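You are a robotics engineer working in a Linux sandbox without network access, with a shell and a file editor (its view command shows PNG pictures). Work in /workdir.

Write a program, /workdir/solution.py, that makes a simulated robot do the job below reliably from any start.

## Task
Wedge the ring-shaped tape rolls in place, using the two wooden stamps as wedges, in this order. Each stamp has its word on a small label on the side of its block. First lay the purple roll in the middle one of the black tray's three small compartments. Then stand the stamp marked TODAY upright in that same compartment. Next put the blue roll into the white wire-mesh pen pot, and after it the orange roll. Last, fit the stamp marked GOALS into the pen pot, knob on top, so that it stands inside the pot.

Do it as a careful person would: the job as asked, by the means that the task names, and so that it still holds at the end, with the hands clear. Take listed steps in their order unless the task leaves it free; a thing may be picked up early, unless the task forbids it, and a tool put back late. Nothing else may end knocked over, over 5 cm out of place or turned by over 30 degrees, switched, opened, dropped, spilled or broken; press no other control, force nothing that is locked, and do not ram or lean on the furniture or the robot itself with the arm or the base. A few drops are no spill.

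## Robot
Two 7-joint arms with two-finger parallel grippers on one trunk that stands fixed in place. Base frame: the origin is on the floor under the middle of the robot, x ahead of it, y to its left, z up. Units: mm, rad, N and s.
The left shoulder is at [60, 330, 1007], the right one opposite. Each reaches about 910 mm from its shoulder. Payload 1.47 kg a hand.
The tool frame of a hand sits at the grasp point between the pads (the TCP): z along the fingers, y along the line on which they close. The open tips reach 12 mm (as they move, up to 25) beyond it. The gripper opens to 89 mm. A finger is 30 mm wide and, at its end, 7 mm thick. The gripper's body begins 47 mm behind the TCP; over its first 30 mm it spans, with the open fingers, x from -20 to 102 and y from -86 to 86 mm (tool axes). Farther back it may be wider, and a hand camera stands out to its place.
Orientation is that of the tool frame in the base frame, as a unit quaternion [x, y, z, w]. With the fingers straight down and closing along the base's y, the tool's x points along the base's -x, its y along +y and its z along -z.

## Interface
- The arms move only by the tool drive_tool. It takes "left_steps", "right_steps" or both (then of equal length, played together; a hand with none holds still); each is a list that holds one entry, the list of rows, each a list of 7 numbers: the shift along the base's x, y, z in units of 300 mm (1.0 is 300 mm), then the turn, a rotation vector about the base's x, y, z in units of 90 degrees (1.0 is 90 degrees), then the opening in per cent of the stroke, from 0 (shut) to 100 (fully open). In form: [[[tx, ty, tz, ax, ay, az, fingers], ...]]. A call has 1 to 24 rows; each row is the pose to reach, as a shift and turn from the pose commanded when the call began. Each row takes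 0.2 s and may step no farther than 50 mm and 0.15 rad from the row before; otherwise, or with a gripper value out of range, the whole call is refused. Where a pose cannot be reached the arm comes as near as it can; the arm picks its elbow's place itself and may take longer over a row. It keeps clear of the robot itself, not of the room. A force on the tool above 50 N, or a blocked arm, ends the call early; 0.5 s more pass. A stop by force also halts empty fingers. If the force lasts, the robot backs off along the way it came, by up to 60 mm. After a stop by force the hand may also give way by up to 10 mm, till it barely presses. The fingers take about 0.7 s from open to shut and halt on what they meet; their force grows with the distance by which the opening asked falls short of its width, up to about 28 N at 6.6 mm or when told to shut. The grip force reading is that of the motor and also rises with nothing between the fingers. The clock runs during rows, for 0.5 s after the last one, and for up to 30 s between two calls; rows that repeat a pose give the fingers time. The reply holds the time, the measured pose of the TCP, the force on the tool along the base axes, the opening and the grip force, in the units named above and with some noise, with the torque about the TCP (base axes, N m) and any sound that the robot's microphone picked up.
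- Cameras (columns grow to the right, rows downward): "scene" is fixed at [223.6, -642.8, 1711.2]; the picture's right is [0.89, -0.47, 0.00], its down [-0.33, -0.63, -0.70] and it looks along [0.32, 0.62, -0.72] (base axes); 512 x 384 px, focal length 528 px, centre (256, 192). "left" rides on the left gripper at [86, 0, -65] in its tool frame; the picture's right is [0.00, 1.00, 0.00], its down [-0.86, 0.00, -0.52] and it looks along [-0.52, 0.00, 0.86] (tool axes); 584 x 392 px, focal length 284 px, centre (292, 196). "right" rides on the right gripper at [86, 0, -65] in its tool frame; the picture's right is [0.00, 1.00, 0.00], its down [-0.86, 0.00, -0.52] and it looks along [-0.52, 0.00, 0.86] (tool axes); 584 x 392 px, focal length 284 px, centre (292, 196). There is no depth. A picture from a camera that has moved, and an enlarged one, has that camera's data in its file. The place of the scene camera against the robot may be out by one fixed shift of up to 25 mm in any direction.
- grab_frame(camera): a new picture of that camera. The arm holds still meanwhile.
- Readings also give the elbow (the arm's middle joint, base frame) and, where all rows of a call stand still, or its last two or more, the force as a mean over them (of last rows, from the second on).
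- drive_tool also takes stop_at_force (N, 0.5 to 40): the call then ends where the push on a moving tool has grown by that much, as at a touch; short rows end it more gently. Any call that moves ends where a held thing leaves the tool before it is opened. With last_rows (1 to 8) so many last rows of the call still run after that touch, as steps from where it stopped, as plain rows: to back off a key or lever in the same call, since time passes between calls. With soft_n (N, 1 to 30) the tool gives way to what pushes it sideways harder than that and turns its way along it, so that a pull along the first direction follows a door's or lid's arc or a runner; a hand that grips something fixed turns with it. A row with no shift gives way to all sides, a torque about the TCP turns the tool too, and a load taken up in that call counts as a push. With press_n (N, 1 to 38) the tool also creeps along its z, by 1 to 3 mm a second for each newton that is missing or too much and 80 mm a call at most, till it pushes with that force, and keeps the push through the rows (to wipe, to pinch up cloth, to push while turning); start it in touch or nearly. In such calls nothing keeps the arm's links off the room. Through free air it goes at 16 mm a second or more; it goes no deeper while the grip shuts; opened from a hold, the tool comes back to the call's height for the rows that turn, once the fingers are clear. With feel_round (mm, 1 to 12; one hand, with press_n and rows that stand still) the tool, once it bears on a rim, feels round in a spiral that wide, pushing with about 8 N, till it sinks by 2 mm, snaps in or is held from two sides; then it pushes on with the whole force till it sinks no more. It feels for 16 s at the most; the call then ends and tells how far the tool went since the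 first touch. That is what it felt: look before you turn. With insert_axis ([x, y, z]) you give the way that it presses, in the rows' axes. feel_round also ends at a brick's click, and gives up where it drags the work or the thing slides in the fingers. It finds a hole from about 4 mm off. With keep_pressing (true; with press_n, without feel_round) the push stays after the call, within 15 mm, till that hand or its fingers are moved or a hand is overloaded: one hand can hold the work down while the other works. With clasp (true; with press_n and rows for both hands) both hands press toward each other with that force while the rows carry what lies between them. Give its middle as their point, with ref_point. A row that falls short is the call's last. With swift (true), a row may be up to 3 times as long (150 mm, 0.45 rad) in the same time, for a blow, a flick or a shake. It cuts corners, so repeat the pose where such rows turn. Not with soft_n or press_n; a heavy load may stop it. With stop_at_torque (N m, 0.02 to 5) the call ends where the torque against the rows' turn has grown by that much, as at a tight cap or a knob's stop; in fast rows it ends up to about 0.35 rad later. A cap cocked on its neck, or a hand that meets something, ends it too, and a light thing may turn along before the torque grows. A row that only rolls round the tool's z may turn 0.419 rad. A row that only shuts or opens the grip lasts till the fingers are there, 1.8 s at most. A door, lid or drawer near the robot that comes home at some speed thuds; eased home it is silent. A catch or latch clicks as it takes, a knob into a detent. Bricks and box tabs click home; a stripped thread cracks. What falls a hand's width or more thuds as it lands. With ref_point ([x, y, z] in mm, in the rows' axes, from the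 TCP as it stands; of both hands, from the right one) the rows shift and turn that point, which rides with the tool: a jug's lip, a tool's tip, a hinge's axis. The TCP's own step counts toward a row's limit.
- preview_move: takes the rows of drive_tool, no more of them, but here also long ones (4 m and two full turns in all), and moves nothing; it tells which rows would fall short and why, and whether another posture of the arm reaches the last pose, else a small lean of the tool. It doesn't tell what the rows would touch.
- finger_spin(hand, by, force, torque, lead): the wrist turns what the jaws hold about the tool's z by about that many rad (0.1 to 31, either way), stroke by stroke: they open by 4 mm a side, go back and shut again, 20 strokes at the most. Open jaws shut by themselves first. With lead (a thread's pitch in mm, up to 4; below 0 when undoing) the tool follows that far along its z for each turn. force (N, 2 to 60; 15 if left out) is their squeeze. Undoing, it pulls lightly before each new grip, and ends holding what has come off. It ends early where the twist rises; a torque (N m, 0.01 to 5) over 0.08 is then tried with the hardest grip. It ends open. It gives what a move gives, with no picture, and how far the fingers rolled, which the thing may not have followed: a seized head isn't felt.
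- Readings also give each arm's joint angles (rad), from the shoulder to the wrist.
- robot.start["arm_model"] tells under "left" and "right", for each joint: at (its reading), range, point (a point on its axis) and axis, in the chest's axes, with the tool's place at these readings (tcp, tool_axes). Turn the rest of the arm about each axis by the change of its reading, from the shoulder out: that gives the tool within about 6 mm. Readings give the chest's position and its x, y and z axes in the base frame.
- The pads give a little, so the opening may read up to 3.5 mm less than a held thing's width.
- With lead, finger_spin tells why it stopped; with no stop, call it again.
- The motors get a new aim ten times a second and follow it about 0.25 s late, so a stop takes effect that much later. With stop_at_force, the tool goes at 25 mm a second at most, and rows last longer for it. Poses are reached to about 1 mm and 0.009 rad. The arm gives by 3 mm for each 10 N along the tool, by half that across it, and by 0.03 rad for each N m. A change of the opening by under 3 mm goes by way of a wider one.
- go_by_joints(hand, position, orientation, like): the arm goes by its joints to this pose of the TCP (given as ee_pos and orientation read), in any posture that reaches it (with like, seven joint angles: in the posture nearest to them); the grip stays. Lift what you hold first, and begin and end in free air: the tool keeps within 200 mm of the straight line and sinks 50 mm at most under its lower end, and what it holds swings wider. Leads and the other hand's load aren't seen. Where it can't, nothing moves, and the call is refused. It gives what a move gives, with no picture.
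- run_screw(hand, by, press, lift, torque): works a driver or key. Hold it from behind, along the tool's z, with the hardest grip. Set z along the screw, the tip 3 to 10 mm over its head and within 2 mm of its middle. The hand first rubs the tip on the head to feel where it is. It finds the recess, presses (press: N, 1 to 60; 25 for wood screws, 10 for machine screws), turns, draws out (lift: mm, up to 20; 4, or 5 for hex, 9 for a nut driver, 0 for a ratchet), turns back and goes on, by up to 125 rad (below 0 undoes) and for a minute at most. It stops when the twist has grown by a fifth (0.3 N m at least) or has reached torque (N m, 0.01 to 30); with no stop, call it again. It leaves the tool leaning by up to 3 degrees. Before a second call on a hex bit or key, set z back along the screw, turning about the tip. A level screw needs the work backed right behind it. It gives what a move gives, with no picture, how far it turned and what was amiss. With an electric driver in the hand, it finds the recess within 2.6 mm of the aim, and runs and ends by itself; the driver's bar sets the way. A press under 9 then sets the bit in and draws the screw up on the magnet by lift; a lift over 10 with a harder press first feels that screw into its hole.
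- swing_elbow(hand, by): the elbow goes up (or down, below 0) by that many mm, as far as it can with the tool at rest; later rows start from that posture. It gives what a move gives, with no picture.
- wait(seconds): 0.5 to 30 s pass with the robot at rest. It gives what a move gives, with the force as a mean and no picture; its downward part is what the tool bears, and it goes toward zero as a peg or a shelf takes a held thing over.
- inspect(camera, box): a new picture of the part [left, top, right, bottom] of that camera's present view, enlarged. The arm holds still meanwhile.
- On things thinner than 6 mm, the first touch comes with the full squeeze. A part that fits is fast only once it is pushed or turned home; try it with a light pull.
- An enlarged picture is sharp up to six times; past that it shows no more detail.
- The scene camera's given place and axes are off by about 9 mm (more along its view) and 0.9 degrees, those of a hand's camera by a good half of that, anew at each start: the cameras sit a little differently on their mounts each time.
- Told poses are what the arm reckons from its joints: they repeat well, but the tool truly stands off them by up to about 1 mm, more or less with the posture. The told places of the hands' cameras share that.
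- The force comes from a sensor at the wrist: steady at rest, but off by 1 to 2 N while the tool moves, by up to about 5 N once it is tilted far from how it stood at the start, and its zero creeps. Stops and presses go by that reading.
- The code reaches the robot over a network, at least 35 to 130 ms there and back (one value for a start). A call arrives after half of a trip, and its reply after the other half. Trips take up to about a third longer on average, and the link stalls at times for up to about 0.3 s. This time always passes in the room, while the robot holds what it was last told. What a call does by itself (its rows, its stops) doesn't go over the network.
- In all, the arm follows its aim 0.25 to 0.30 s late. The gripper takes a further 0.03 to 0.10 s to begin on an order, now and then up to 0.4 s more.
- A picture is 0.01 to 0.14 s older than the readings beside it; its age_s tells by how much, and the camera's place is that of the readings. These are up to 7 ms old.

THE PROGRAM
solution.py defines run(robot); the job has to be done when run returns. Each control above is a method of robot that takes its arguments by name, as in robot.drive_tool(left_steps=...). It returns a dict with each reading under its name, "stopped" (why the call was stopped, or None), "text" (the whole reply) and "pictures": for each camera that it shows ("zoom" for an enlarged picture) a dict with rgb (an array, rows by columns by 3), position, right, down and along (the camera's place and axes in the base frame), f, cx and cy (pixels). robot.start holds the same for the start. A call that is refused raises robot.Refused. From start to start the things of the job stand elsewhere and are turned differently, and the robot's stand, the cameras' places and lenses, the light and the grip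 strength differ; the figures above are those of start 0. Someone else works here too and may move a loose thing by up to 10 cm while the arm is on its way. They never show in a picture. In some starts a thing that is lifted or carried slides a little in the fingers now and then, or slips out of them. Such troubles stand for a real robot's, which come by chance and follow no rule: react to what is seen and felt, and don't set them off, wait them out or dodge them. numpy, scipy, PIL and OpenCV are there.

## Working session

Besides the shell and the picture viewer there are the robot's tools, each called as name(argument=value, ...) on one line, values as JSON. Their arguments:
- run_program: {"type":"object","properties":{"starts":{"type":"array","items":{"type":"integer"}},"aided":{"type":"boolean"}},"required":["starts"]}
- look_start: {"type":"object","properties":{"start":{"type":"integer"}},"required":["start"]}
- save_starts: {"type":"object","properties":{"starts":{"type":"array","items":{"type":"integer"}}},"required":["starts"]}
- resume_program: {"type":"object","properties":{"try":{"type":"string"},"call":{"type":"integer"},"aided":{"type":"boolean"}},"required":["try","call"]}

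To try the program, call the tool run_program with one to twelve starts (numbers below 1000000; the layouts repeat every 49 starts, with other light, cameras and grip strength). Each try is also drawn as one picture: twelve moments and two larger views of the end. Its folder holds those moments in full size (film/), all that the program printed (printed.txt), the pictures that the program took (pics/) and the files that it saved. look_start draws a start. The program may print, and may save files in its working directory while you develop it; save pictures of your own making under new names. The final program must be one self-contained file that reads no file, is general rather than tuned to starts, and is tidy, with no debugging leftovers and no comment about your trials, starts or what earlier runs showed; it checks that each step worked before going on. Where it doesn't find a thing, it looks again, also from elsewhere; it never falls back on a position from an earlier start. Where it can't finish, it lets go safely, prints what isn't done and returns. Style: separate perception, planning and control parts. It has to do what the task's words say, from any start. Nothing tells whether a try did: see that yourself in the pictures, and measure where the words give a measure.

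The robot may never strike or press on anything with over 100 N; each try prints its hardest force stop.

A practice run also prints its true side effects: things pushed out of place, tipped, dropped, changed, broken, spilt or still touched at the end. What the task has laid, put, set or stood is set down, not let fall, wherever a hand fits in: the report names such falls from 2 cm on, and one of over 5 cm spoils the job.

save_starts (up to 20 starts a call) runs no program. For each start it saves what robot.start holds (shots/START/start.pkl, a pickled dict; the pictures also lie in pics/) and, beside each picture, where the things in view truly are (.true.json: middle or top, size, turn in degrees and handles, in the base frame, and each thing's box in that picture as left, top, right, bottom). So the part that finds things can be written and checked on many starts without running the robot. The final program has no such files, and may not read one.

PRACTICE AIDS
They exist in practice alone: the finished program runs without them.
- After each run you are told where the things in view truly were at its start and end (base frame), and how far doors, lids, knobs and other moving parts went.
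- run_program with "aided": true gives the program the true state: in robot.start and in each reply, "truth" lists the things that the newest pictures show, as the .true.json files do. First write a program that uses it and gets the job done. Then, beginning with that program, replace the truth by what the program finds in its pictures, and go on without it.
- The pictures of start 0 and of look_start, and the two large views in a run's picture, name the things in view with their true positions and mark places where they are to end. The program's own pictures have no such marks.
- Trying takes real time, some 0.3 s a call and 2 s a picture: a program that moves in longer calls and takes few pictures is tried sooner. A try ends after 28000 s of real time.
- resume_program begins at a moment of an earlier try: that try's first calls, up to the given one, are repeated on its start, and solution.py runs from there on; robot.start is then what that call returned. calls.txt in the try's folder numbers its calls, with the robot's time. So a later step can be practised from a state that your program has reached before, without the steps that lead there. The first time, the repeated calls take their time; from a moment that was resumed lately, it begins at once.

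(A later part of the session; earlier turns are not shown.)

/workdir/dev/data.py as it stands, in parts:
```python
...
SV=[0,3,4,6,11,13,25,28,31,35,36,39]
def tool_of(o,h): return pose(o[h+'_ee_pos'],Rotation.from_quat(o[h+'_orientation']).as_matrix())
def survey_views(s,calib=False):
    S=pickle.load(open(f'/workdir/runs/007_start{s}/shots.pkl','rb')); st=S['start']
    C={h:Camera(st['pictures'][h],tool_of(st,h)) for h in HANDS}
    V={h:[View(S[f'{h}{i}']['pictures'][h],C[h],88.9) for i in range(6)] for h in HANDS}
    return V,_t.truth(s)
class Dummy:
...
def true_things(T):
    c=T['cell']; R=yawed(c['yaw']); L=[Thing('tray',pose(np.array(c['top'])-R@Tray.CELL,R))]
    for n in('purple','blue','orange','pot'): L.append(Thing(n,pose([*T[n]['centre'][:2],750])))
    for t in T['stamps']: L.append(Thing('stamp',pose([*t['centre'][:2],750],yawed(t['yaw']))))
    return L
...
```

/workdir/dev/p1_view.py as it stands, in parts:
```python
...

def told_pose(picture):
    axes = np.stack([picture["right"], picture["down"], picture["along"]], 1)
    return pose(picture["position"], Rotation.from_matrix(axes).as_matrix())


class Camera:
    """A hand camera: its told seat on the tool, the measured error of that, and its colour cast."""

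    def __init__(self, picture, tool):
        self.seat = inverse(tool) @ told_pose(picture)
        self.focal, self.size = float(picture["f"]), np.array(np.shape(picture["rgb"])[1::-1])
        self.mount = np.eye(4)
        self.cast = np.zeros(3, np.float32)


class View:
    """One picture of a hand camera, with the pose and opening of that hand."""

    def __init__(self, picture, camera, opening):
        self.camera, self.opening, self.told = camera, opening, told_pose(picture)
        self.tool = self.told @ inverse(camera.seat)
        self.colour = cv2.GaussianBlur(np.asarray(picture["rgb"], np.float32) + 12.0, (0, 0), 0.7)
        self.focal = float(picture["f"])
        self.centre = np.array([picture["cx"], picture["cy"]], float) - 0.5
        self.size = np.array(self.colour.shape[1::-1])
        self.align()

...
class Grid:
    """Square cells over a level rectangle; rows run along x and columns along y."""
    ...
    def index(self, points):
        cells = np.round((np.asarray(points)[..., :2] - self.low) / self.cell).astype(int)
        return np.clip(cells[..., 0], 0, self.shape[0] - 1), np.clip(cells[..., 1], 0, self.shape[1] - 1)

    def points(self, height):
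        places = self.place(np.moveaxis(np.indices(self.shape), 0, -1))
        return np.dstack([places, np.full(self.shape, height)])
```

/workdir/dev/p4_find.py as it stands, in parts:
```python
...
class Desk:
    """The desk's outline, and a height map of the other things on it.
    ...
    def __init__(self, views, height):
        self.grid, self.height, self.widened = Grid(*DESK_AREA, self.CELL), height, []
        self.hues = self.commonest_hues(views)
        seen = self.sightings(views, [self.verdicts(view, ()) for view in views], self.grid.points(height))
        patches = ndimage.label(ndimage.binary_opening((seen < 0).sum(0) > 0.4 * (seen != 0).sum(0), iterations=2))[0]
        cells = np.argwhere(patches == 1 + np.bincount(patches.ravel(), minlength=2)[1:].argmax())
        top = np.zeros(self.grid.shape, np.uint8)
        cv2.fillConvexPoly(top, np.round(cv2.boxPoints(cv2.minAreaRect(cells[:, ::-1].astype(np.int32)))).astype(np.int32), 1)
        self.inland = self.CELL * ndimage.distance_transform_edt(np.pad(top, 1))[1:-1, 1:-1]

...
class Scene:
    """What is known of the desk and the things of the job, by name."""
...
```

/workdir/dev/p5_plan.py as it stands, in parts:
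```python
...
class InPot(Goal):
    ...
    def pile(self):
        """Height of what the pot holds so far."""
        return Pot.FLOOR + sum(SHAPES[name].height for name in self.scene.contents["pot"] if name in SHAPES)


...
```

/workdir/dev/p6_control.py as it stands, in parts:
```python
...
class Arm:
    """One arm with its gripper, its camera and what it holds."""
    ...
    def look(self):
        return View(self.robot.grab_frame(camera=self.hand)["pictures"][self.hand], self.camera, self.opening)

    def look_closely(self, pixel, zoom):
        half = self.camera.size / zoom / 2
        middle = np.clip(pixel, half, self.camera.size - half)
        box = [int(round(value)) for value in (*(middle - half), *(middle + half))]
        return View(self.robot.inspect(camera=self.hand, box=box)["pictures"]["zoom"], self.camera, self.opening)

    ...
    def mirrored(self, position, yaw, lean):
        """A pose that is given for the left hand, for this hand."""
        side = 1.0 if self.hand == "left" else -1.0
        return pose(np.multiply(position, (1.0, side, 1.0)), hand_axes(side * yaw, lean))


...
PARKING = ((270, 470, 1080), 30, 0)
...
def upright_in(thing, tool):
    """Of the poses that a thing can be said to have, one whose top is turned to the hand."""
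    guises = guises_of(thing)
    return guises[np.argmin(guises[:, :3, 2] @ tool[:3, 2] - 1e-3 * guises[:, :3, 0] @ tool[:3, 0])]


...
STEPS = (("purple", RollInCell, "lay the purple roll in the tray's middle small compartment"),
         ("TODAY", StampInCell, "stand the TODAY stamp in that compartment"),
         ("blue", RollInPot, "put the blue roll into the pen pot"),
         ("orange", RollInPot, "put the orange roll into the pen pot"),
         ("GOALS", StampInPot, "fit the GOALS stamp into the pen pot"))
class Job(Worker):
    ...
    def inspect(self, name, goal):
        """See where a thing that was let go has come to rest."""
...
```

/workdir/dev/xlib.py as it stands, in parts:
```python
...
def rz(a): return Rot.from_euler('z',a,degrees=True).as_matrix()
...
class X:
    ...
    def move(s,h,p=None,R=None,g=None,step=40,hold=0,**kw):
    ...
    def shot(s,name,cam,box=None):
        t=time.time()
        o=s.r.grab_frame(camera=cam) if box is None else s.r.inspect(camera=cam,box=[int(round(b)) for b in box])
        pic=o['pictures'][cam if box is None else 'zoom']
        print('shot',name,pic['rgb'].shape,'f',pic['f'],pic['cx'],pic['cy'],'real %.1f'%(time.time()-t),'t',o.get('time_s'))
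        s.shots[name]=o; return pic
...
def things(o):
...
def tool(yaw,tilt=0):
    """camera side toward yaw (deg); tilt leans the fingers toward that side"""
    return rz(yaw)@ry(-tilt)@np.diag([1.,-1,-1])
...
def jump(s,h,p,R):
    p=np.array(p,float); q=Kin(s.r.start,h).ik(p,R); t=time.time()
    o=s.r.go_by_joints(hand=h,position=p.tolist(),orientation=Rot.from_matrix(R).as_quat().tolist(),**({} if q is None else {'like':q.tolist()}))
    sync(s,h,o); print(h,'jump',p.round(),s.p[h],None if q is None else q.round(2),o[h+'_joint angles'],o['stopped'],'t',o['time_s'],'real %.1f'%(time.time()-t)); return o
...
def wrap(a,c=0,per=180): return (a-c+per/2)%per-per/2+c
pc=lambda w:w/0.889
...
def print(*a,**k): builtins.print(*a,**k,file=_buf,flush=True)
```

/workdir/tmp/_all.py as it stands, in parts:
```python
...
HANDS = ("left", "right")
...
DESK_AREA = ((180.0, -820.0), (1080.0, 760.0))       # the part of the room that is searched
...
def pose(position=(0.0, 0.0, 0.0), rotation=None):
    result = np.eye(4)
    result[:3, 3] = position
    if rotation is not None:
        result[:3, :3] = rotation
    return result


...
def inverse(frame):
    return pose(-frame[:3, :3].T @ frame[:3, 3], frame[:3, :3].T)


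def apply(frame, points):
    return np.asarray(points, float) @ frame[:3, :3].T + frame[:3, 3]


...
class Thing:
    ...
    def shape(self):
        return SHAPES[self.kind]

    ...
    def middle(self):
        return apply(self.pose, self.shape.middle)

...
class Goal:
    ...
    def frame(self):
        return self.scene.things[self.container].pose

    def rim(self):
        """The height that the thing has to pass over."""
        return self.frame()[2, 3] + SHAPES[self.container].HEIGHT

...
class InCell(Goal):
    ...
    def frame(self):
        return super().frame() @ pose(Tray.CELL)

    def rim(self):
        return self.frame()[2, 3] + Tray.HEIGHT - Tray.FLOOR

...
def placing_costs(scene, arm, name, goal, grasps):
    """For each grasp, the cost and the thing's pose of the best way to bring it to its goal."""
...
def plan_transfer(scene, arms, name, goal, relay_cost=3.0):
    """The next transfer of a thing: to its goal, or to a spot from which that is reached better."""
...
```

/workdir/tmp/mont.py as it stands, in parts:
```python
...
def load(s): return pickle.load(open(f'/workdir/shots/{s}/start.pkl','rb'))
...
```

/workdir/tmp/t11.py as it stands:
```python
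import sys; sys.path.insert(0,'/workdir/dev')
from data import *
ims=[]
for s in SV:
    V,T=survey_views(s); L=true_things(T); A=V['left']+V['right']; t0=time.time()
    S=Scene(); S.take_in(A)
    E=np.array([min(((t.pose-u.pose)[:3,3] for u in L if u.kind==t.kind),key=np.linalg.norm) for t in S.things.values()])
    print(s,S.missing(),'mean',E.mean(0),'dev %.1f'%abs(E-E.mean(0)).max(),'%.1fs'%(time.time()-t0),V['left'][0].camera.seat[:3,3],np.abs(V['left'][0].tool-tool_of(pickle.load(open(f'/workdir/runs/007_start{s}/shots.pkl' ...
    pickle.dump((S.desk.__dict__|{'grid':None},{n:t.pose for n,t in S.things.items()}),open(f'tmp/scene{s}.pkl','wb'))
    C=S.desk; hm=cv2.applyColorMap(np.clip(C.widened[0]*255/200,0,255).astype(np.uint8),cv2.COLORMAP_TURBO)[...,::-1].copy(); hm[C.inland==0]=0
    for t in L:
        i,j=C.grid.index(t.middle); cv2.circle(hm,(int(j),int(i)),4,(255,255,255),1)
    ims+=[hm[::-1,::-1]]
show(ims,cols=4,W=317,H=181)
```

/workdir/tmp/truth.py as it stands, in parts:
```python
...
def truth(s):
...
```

View /workdir/tmp/v.png

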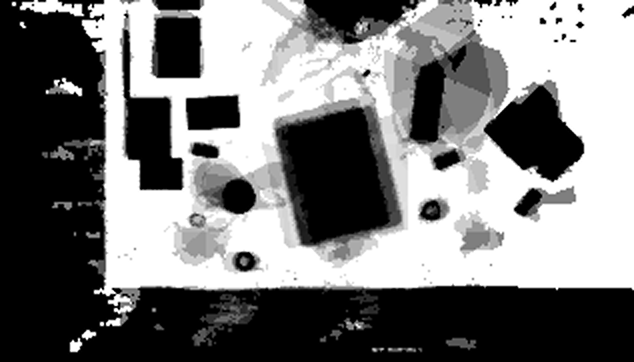

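```bash
cd /workdir; python3 - <<'E'
p='dev/p1_view.py'; s=open(p).read()
i=s.index('def told_pose'); j=s.index('        self.colour = cv2.Gauss')
s=s[:i]+'''class Camera:
    """A hand camera: its told seat on the tool, the measured error of that, and its colour cast."""

    def __init__(self, picture, tool):
        axes = np.stack([picture["right"], picture["down"], picture["along"]], 1)
        self.seat = inverse(tool) @ pose(picture["position"], Rotation.from_matrix(axes).as_matrix())
        self.size = np.array(np.shape(picture["rgb"])[1::-1])
        self.mount = np.eye(4)
        self.cast = np.zeros(3, np.float32)


class View:
    """One picture of a hand camera, with the pose and opening of that hand."""

    def __init__(self, picture, camera, tool, opening):
        self.camera, self.tool, self.opening, self.told = camera, tool, opening, tool @ camera.seat
'''+s[j:]
open(p,'w').write(s)
p='dev/p6_control.py'; s=open(p).read()
s=s.replace('''        return View(self.robot.grab_frame(camera=self.hand)["pictures"][self.hand], self.camera, self.opening)''','''        picture = self.robot.grab_frame(camera=self.hand)["pictures"][self.hand]
        return View(picture, self.camera, self.pose, self.opening)''')
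s=s.replace('''        return View(self.robot.inspect(camera=self.hand, box=box)["pictures"]["zoom"], self.camera, self.opening)''','''        picture = self.robot.inspect(camera=self.hand, box=box)["pictures"]["zoom"]
        return View(picture, self.camera, self.pose, self.opening)''')
open(p,'w').write(s)
p='dev/p4_find.py'; s=open(p).read()
s=s.replace("iterations=2))[0]","iterations=5))[0]")
open(p,'w').write(s)
p='dev/data.py'; s=open(p).read()
s=s.replace("C[h],88.9)","C[h],tool_of(S[f'{h}{i}pose'],h),88.9)")
open(p,'w').write(s)
E
sed -i 's/,V\[.left.\]\[0\].camera.seat.*$/)/' tmp/t11.py; python3 tmp/t11.py
cat > tmp/t13.py <<'E'
import sys; sys.path.insert(0,'/workdir/dev')
from data import *
def make_scene(s):
    S=Scene(); L=true_things(truth(s)); S.desk=Desk.__new__(Desk)
    if s in SV: S.desk.__dict__.update(pickle.load(open(f'tmp/scene{s}.pkl','rb'))[0])
    g=S.desk.grid=Grid(*DESK_AREA,5.); S.desk.height=750.
    if s not in SV:
        top=(g.points(0)[...,0]>min(t.middle[0] for t in L)-35)&(abs(g.points(0)[...,1])<650); S.desk.inland=5*ndimage.distance_transform_edt(top); S.desk.widened=[np.zeros(g.shape)]*6
    S.things=dict(zip(['tray','purple','blue','orange','pot','TODAY','GOALS'],L)); return S
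def lean(t): return np.degrees(np.arccos(-t[2,2]))
if __name__=='__main__':
  for s in map(int,sys.argv[1:]):
    S=make_scene(s); R=Dummy(pickle.load(open(f'shots/{s}/start.pkl','rb'))); arms=[Arm(R,h) for h in HANDS]; out=[]; t0=time.time()
    for a in arms: a.pose=a.mirrored(*PARKING)
    for name,G,_ in STEPS:
        goal=G(S)
        for k in range(3):
            p=plan_transfer(S,arms,name,goal)
            if p.arm is None: out.append(name[:3]+' FAIL'); break
            th=S.things[name]; g=inverse(upright_in(th,p.tool))@p.tool
            (c,),(tg,)=placing_costs(S,p.arm,name,p.goal,g[None])
            out.append(f"{name[:3]} {p.arm.hand[0]}{lean(p.tool):.0f} c{p.cost:.1f}"+(' relay' if p.goal is not goal else ' o%.0f'%abs(apply(inverse(goal.frame()),tg[:3,3])[0]) if name=='purple' else ' d%.0f'%(goal.rim()-tg[2,3]) if name in('blue',) else ''))
            th.pose=tg
            if p.goal is goal: break
        S.contents[goal.container].append(name)
    print(s,' | '.join(out),'%.0fs'%(time.time()-t0),flush=True)
E
python3 tmp/t13.py 0 3 4 6 11 13 25 28 31 35 36 39 10 27
```

```text
0 [] mean [-0.28 -0.17  0.02] dev 0.7 14.8s
3 [] mean [-0.06  0.05 -0.24] dev 0.8 14.9s
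4 [] mean [-0.32  0.3  -0.42] dev 0.9 13.4s
6 [] mean [-0.48  0.14 -0.39] dev 0.8 9.6s
11 [] mean [ 0.34 -0.69  0.5 ] dev 0.9 9.3s
13 [] mean [-0.1   0.23  0.03] dev 0.4 8.7s
25 ['pot', 'blue', 'orange'] mean [-0.2   0.79  0.08] dev 1.1 8.1s
28 [] mean [-0.08  0.05  0.2 ] dev 0.6 8.5s
31 [] mean [-0.04 -0.26 -0.06] dev 1.0 8.5s
35 [] mean [-0.3  -0.28  0.62] dev 0.8 8.2s
36 [] mean [ 0.5  -0.13  0.41] dev 0.8 8.1s
39 [] mean [-0.32 -0.22 -0.23] dev 1.1 8.1s
0 pur r44 c9.1 o13 | TOD r20 c1.1 | blu l44 c5.5 d9 | ora l36 c9.0 | GOA FAIL 12s
3 pur r0 c5.1 o11 | TOD r10 c1.8 | blu l0 c4.4 d0 | ora l0 c5.7 | GOA FAIL 9s
4 pur l44 c8.5 o19 | TOD r0 c0.5 | blu l0 c4.4 d0 | ora l0 c5.5 | GOA FAIL 16s
6 pur r20 c6.3 o13 | TOD l28 c2.4 | blu l20 c4.5 d9 | ora l0 c5.6 | GOA FAIL 16s
11 pur r0 c4.9 o11 | TOD r0 c0.5 | blu l52 c7.0 d9 | ora l52 c8.4 | GOA FAIL 21s
13 pur r10 c6.2 o11 | TOD r10 c0.6 | blu l0 c4.4 d0 | ora l0 c5.5 | GOA FAIL 25s
25 pur r44 c9.5 o13 | TOD r0 c0.7 | blu l20 c4.5 d9 | ora l0 c6.1 | GOA FAIL 27s
28 pur r0 c5.3 o11 | TOD r0 c0.4 | blu r28 c5.2 d12 | ora l0 c6.1 | GOA FAIL 20s
31 pur r0 c5.0 o11 | TOD r0 c0.5 | blu l10 c4.5 d0 | ora l20 c6.0 | GOA FAIL 17s
35 pur r0 c5.3 o11 | TOD r0 c0.5 | blu l0 c4.4 d0 | ora l0 c5.7 | GOA FAIL 11s
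36 pur r52 c7.5 o13 | TOD r36 c4.5 | blu l0 c4.3 d0 | ora l0 c5.6 | GOA FAIL 21s
39 pur r0 c5.3 o11 | TOD r0 c0.8 | blu l0 c4.2 d0 | ora l0 c5.5 | GOA FAIL 15s
10 pur r44 c8.3 o13 | TOD r36 c2.2 | blu l0 c4.4 d0 | ora l0 c5.5 | GOA FAIL 18s
27 pur r20 c6.9 o13 | TOD r28 c2.7 | blu l0 c4.3 d0 | ora l0 c5.5 | GOA FAIL 23s/workdir/tmp/_all.py:1308: RuntimeWarning: divide by zero encountered in divide
  costs = np.where((room > 48.0) & (inland > 50.0) & ~in_tray, 30.0 / inland - room / 20.0, np.inf)
```

```bash
cd /workdir; python3 - <<'E'
p='dev/p4_find.py'; s=open(p).read()
s=s.replace("""        cells = np.argwhere(patches == 1 + np.bincount(patches.ravel(), minlength=2)[1:].argmax())
""","""        sizes = np.bincount(patches.ravel(), weights=patches.ravel() > 0)
        cells = np.argwhere((sizes >= 0.12 * sizes.max())[patches])
""")
open(p,'w').write(s)
p='dev/p5_plan.py'; s=open(p).read()
s=s.replace("30.0 / inland - room","30.0 / (inland + 1.0) - room")
open(p,'w').write(s)
p='tmp/t13.py'; s=open(p).read()
s=s.replace("            th.pose=tg\n","            th.pose=tg\n            if isinstance(p.goal,RollInPot): th.pose[2,3]=750+goal.pile()\n")
open(p,'w').write(s)
E
cat > dev/x6.py <<'E'

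def run(robot):
    x=X(robot); x.T=things(robot.start); x.held=None; h='right'
    tipf=lambda w:np.sqrt(55**2-(w/2-9)**2)-29.9
    def cell():
        x.shot('a','scene'); T=things(x.shots['a']); return np.array(T['cell']['top']),wrap(T['cell']['yaw'],-90,360)
    C,cy=cell(); x.jump(h,[C[0],C[1],900],tool(0))
    for name,yaw,tips in(('across',wrap(cy,40),(22,17,13,8,2.5)),('along',wrap(cy+90,0),(20,8))):
        for tz in tips:
            C,cy=cell(); w=55 if name=='across' else 70
            x.move(h,[C[0],C[1],830],tool(yaw),g=pc(36)); x.move(h,[C[0],C[1],754+tz+tipf(w)+(1.5 if tz<3 else 0)],tool(yaw),step=10)
            for ww in ((42,48,54,60,66,72) if name=='across' else (62,70,78,86)):
                o=x.move(h,g=pc(ww),hold=3); C2,cy2=cell()
                got=o[h+'_grip_width']
                print('RES',name,'tip %.1f'%(x.p[h][2]-754-tipf(got)),'ask',ww,'got',got,'gf',o[h+'_grip_force'],'F',o[h+'_wrist_force'],'shift',(rz(-cy)@(C2-C)).round(1),cy2-cy)
                if got<ww-3: break
            x.move(h,g=pc(36),hold=3); x.move(h,x.p[h]+[0,0,50],step=15)
E
cat dev/xlib.py dev/x6.py > solution.py; python3 tmp/t13.py 0 3 11 25 28 35 36 5 17 34 38
```

```text
0 pur r44 c9.1 o13 | TOD r20 c1.1 | blu l44 c5.5 d9 | ora l36 c8.2 | GOA r0 c9.2 relay | GOA l36 c5.7 20s
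3 pur r0 c5.1 o11 | TOD r10 c1.8 | blu l0 c4.4 d0 | ora l20 c5.4 | GOA r10 c2.8 7s
11 pur r0 c4.9 o11 | TOD r0 c0.5 | blu l52 c7.0 d9 | ora l52 c7.7 | GOA r0 c12.2 relay | GOA l52 c8.8 21s
25 pur r44 c9.5 o13 | TOD r0 c0.7 | blu l20 c4.5 d9 | ora l20 c5.6 | GOA r0 c6.3 relay | GOA l10 c2.8 19s
28 pur r0 c5.3 o11 | TOD r0 c0.4 | blu r28 c5.2 d12 | ora l0 c6.1 | GOA r28 c5.2 9s
35 pur r0 c5.3 o11 | TOD r0 c0.5 | blu l0 c4.4 d0 | ora l20 c5.4 | GOA r0 c5.6 relay | GOA l0 c2.2 12s
36 pur r52 c7.5 o13 | TOD r36 c4.5 | blu l0 c4.3 d0 | ora l28 c5.1 | GOA l0 c2.4 13s
5 pur r0 c5.0 o11 | TOD r0 c0.3 | blu l28 c4.4 d12 | ora l28 c5.3 | GOA l28 c4.3 4s
17 pur r0 c5.2 o11 | TOD r0 c0.5 | blu l28 c4.4 d12 | ora l28 c5.2 | GOA r0 c7.4 relay | GOA l28 c4.1 13s
34 pur r0 c5.0 o11 | TOD r0 c0.3 | blu r28 c4.7 d12 | ora r28 c5.7 | GOA r28 c4.0 9s
38 pur r0 c5.3 o11 | TOD r10 c0.7 | blu l0 c4.4 d0 | ora l28 c5.5 | GOA r0 c5.6 relay | GOA l0 c2.2 13s
```

run_program(starts=[20], aided=true)

```text
start 20: the program ran to its end; ended at 114 s after 113 calls; force stops 0; side effects: none; picture: runs/008_start20/film.png
truly, at the start (base frame, mm): washi tape roll middle [605.0, -283.0, 760.0], turned 73.0 degrees; tray top [592.0, -29.0, 754.0], turned -93.0 degrees; rubber stamp middle [444.0, -417.0, 789.0], turned 150.0 degrees; washi tape roll middle [469.0, 222.0, 757.0], turned -6.0 degrees; pen pot middle [456.0, 109.0, 799.0], turned 34.0 degrees; washi tape roll middle [544.0, 428.0, 755.0], turned 70.0 degrees; rubber stamp middle [534.0, -589.0, 789.0], turned -89.0 degrees; pen pot top [456.0, 109.0, 754.0], turned 34.0 degrees; drawer tray middle [665.0, -33.0, 767.0], turned -93.0 degrees
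truly, at the end (base frame, mm): washi tape roll middle [605.0, -283.0, 760.0], turned 73.0 degrees; tray top [553.0, -40.0, 754.0], turned -93.0 degrees; rubber stamp middle [444.0, -417.0, 789.0], turned 150.0 degrees; washi tape roll middle [469.0, 222.0, 757.0], turned -6.0 degrees; pen pot middle [456.0, 109.0, 799.0], turned 34.0 degrees; washi tape roll middle [544.0, 428.0, 755.0], turned 70.0 degrees; rubber stamp middle [534.0, -589.0, 789.0], turned -89.0 degrees; pen pot top [456.0, 109.0, 754.0], turned 34.0 degrees; drawer tray middle [626.0, -43.0, 767.0], turned -93.0 degrees; white memo book middle [879.0, -240.0, 803.0], turned -90.0 degrees; canvas zip pouch middle [871.0, -255.0, 808.0]; yellow notebook cover middle [878.0, -249.0, 807.0], turned to 0.0 degrees (shut 0.0, open 180.0); yellow notebook middle [877.0, -256.0, 808.0], turned 82.0 degrees; sticker sheet middle [863.0, -278.0, 805.0], its own corners [[802.0, -271.0, 751.0], [923.0, -287.0, 751.0], [924.0, -285.0, 859.0], [803.0, -269.0, 859.0]], 10% lying open; sticker sheet middle [863.0, -280.0, 807.0], its own corners [[805.0, -274.0, 751.0], [920.0, -289.0, 751.0], [921.0, -285.0, 862.0], [806.0, -270.0, 862.0]], 10% lying open; grey notebook middle [870.0, -270.0, 802.0], turned 83.0 degrees
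truly, parts that move: yellow notebook cover turns from 0 (shut) to 180 (open) degrees: 0 at the start, 0 to 0 on the way, 0 at the end
```

```bash
cd /workdir; grep RES runs/008_start20/log.txt | head -80; cat dev/x6.py; ls dev runs
```

```text
RES across tip 20.4 ask 42 got 42.0 gf 0.1 F [-0.1, -0.1, 0.0] shift [0. 0. 0.] 0.0
RES across tip 21.3 ask 48 got 48.0 gf 0.0 F [-0.2, 0.0, -0.1] shift [0. 0. 0.] 0.0
RES across tip 22.2 ask 54 got 53.6 gf 0.0 F [0.5, 0.0, -0.1] shift [ 0.1 -1.   0. ] 0.0
RES across tip 22.4 ask 60 got 59.2 gf 0.1 F [0.0, -0.2, -1.9] shift [ 0.1 -2.   0. ] 0.0
RES across tip 26.9 ask 66 got 66.4 gf 0.3 F [-0.6, -0.2, 2.6] shift [ 0.1 -1.   0. ] 0.0
RES across tip 27.3 ask 72 got 71.6 gf 0.1 F [1.2, 0.3, 2.1] shift [ 1.1 -1.9  0. ] 0.0
RES across tip 15.4 ask 42 got 42.0 gf 0.2 F [0.3, 0.0, -0.1] shift [0. 0. 0.] 0.0
RES across tip 16.0 ask 48 got 47.6 gf 0.0 F [-0.6, -0.1, -0.2] shift [0.9 2.  0. ] 0.0
RES across tip 16.4 ask 54 got 53.2 gf 0.0 F [0.0, -0.2, -1.8] shift [0.9 2.  0. ] 0.0
RES across tip 17.7 ask 60 got 59.6 gf 0.0 F [0.5, -0.3, -2.0] shift [0.9 1.1 1. ] 0.0
RES across tip 19.3 ask 66 got 65.6 gf 0.1 F [0.2, -0.2, -2.0] shift [1.  0.1 2. ] 0.0
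RES across tip 21.9 ask 72 got 72.4 gf 0.0 F [1.5, 0.4, 1.5] shift [ 0.2 -3.   0. ] 0.0
RES across tip 12.2 ask 42 got 41.6 gf 0.1 F [0.2, -0.2, 0.0] shift [0. 0. 0.] 0.0
RES across tip 12.8 ask 48 got 47.2 gf 0.1 F [-0.4, -0.1, -0.3] shift [-0.1  2.   0. ] 0.0
RES across tip 13.1 ask 54 got 53.6 gf 0.1 F [0.0, 0.0, -1.8] shift [-0.1  2.   0. ] 0.0
RES across tip 13.5 ask 60 got 59.2 gf 0.1 F [0.4, 0.0, -2.3] shift [-0.1  1.   0. ] 0.0
RES across tip 15.5 ask 66 got 66.0 gf 0.0 F [0.6, 0.0, -1.9] shift [ 0.1 -1.   2. ] 0.0
RES across tip 17.1 ask 72 got 72.4 gf 0.0 F [1.0, 0.2, -0.6] shift [ 0.1 -1.   0. ] 0.0
RES across tip 5.3 ask 42 got 42.0 gf 0.1 F [0.2, 0.2, -0.3] shift [0. 0. 0.] 0.0
RES across tip 5.9 ask 48 got 47.2 gf 0.1 F [-0.2, 0.1, -0.5] shift [-0.1  2.   0. ] 0.0
RES across tip 7.0 ask 54 got 53.2 gf 0.0 F [0.1, -0.1, -2.4] shift [-0.1  2.   1. ] 0.0
RES across tip 7.3 ask 60 got 58.8 gf 0.2 F [0.6, 0.2, -2.4] shift [0. 0. 1.] 0.0
RES across tip 9.2 ask 66 got 65.2 gf 0.1 F [0.5, 0.0, -1.9] shift [ 0.1 -1.   2. ] 0.0
RES across tip 11.3 ask 72 got 72.4 gf 0.1 F [0.4, -0.1, -1.6] shift [ 0.2 -4.   2. ] 0.0
RES across tip 2.2 ask 42 got 42.0 gf 0.0 F [0.4, -0.1, 0.0] shift [0. 0. 0.] 0.0
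RES across tip 2.7 ask 48 got 47.2 gf 0.0 F [-0.4, -0.2, -0.3] shift [-0.1  1.   0. ] 0.0
RES across tip 2.7 ask 54 got 52.8 gf 0.1 F [0.5, -0.1, -1.7] shift [-0.1  2.   0. ] 0.0
RES across tip 3.0 ask 60 got 57.6 gf 0.0 F [0.5, -0.1, -1.9] shift [-0.1  1.   0. ] 0.0
RES across tip 5.0 ask 66 got 64.8 gf 0.1 F [0.7, 0.0, -1.6] shift [ 0.1 -2.   0. ] 0.0
RES across tip 7.2 ask 72 got 72.0 gf 0.1 F [0.3, -0.1, -1.2] shift [-0.7 -5.   1. ] 0.0
RES along tip 18.4 ask 62 got 61.6 gf 0.1 F [0.3, 0.0, 0.0] shift [0. 0. 0.] 0.0
RES along tip 19.8 ask 70 got 69.2 gf 0.0 F [-0.1, -0.1, -0.2] shift [1.  0.1 0. ] 0.0
RES along tip 22.9 ask 78 got 78.0 gf 0.0 F [1.0, -0.1, 0.7] shift [ 0.1 -1.   0. ] 0.0
RES along tip 25.2 ask 86 got 86.0 gf 0.1 F [0.6, 0.2, -0.6] shift [ 1.1 -0.9  0. ] 0.0
RES along tip 5.8 ask 62 got 62.0 gf 0.1 F [-0.2, 0.0, -0.1] shift [0. 0. 0.] 0.0
RES along tip 7.0 ask 70 got 68.8 gf 0.2 F [0.3, 0.3, -2.1] shift [0. 0. 1.] 0.0
RES along tip 9.3 ask 78 got 77.2 gf 0.0 F [0.6, 0.1, -1.6] shift [0. 0. 3.] 0.0
RES along tip 13.6 ask 86 got 86.4 gf 0.0 F [0.4, 0.0, -0.4] shift [ 0. -1.  0.] -1.0

def run(robot):
    x=X(robot); x.T=things(robot.start); x.held=None; h='right'
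    tipf=lambda w:np.sqrt(55**2-(w/2-9)**2)-29.9
    def cell():
        x.shot('a','scene'); T=things(x.shots['a']); return np.array(T['cell']['top']),wrap(T['cell']['yaw'],-90,360)
    C,cy=cell(); x.jump(h,[C[0],C[1],900],tool(0))
    for name,yaw,tips in(('across',wrap(cy,40),(22,17,13,8,2.5)),('along',wrap(cy+90,0),(20,8))):
        for tz in tips:
            C,cy=cell(); w=55 if name=='across' else 70
            x.move(h,[C[0],C[1],830],tool(yaw),g=pc(36)); x.move(h,[C[0],C[1],754+tz+tipf(w)+(1.5 if tz<3 else 0)],tool(yaw),step=10)
            for ww in ((42,48,54,60,66,72) if name=='across' else (62,70,78,86)):
                o=x.move(h,g=pc(ww),hold=3); C2,cy2=cell()
                got=o[h+'_grip_width']
                print('RES',name,'tip %.1f'%(x.p[h][2]-754-tipf(got)),'ask',ww,'got',got,'gf',o[h+'_grip_force'],'F',o[h+'_wrist_force'],'shift',(rz(-cy)@(C2-C)).round(1),cy2-cy)
                if got<ww-3: break
            x.move(h,g=pc(36),hold=3); x.move(h,x.p[h]+[0,0,50],step=15)
dev:
data.py
p0_head.py
p1_view.py
p2_shapes.py
p3_fit.py
p4_find.py
p5_plan.py
p6_control.py
x1.py
x2.py
x3.py
x4.py
x5.py
x6.py
xlib.py

runs:
003_start1
004_start20
005_start20
006_start20
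006_start9
007_start0
007_start11
007_start13
007_start25
007_start28
007_start3
007_start31
007_start35
007_start36
007_start39
007_start4
007_start6
008_start20
```

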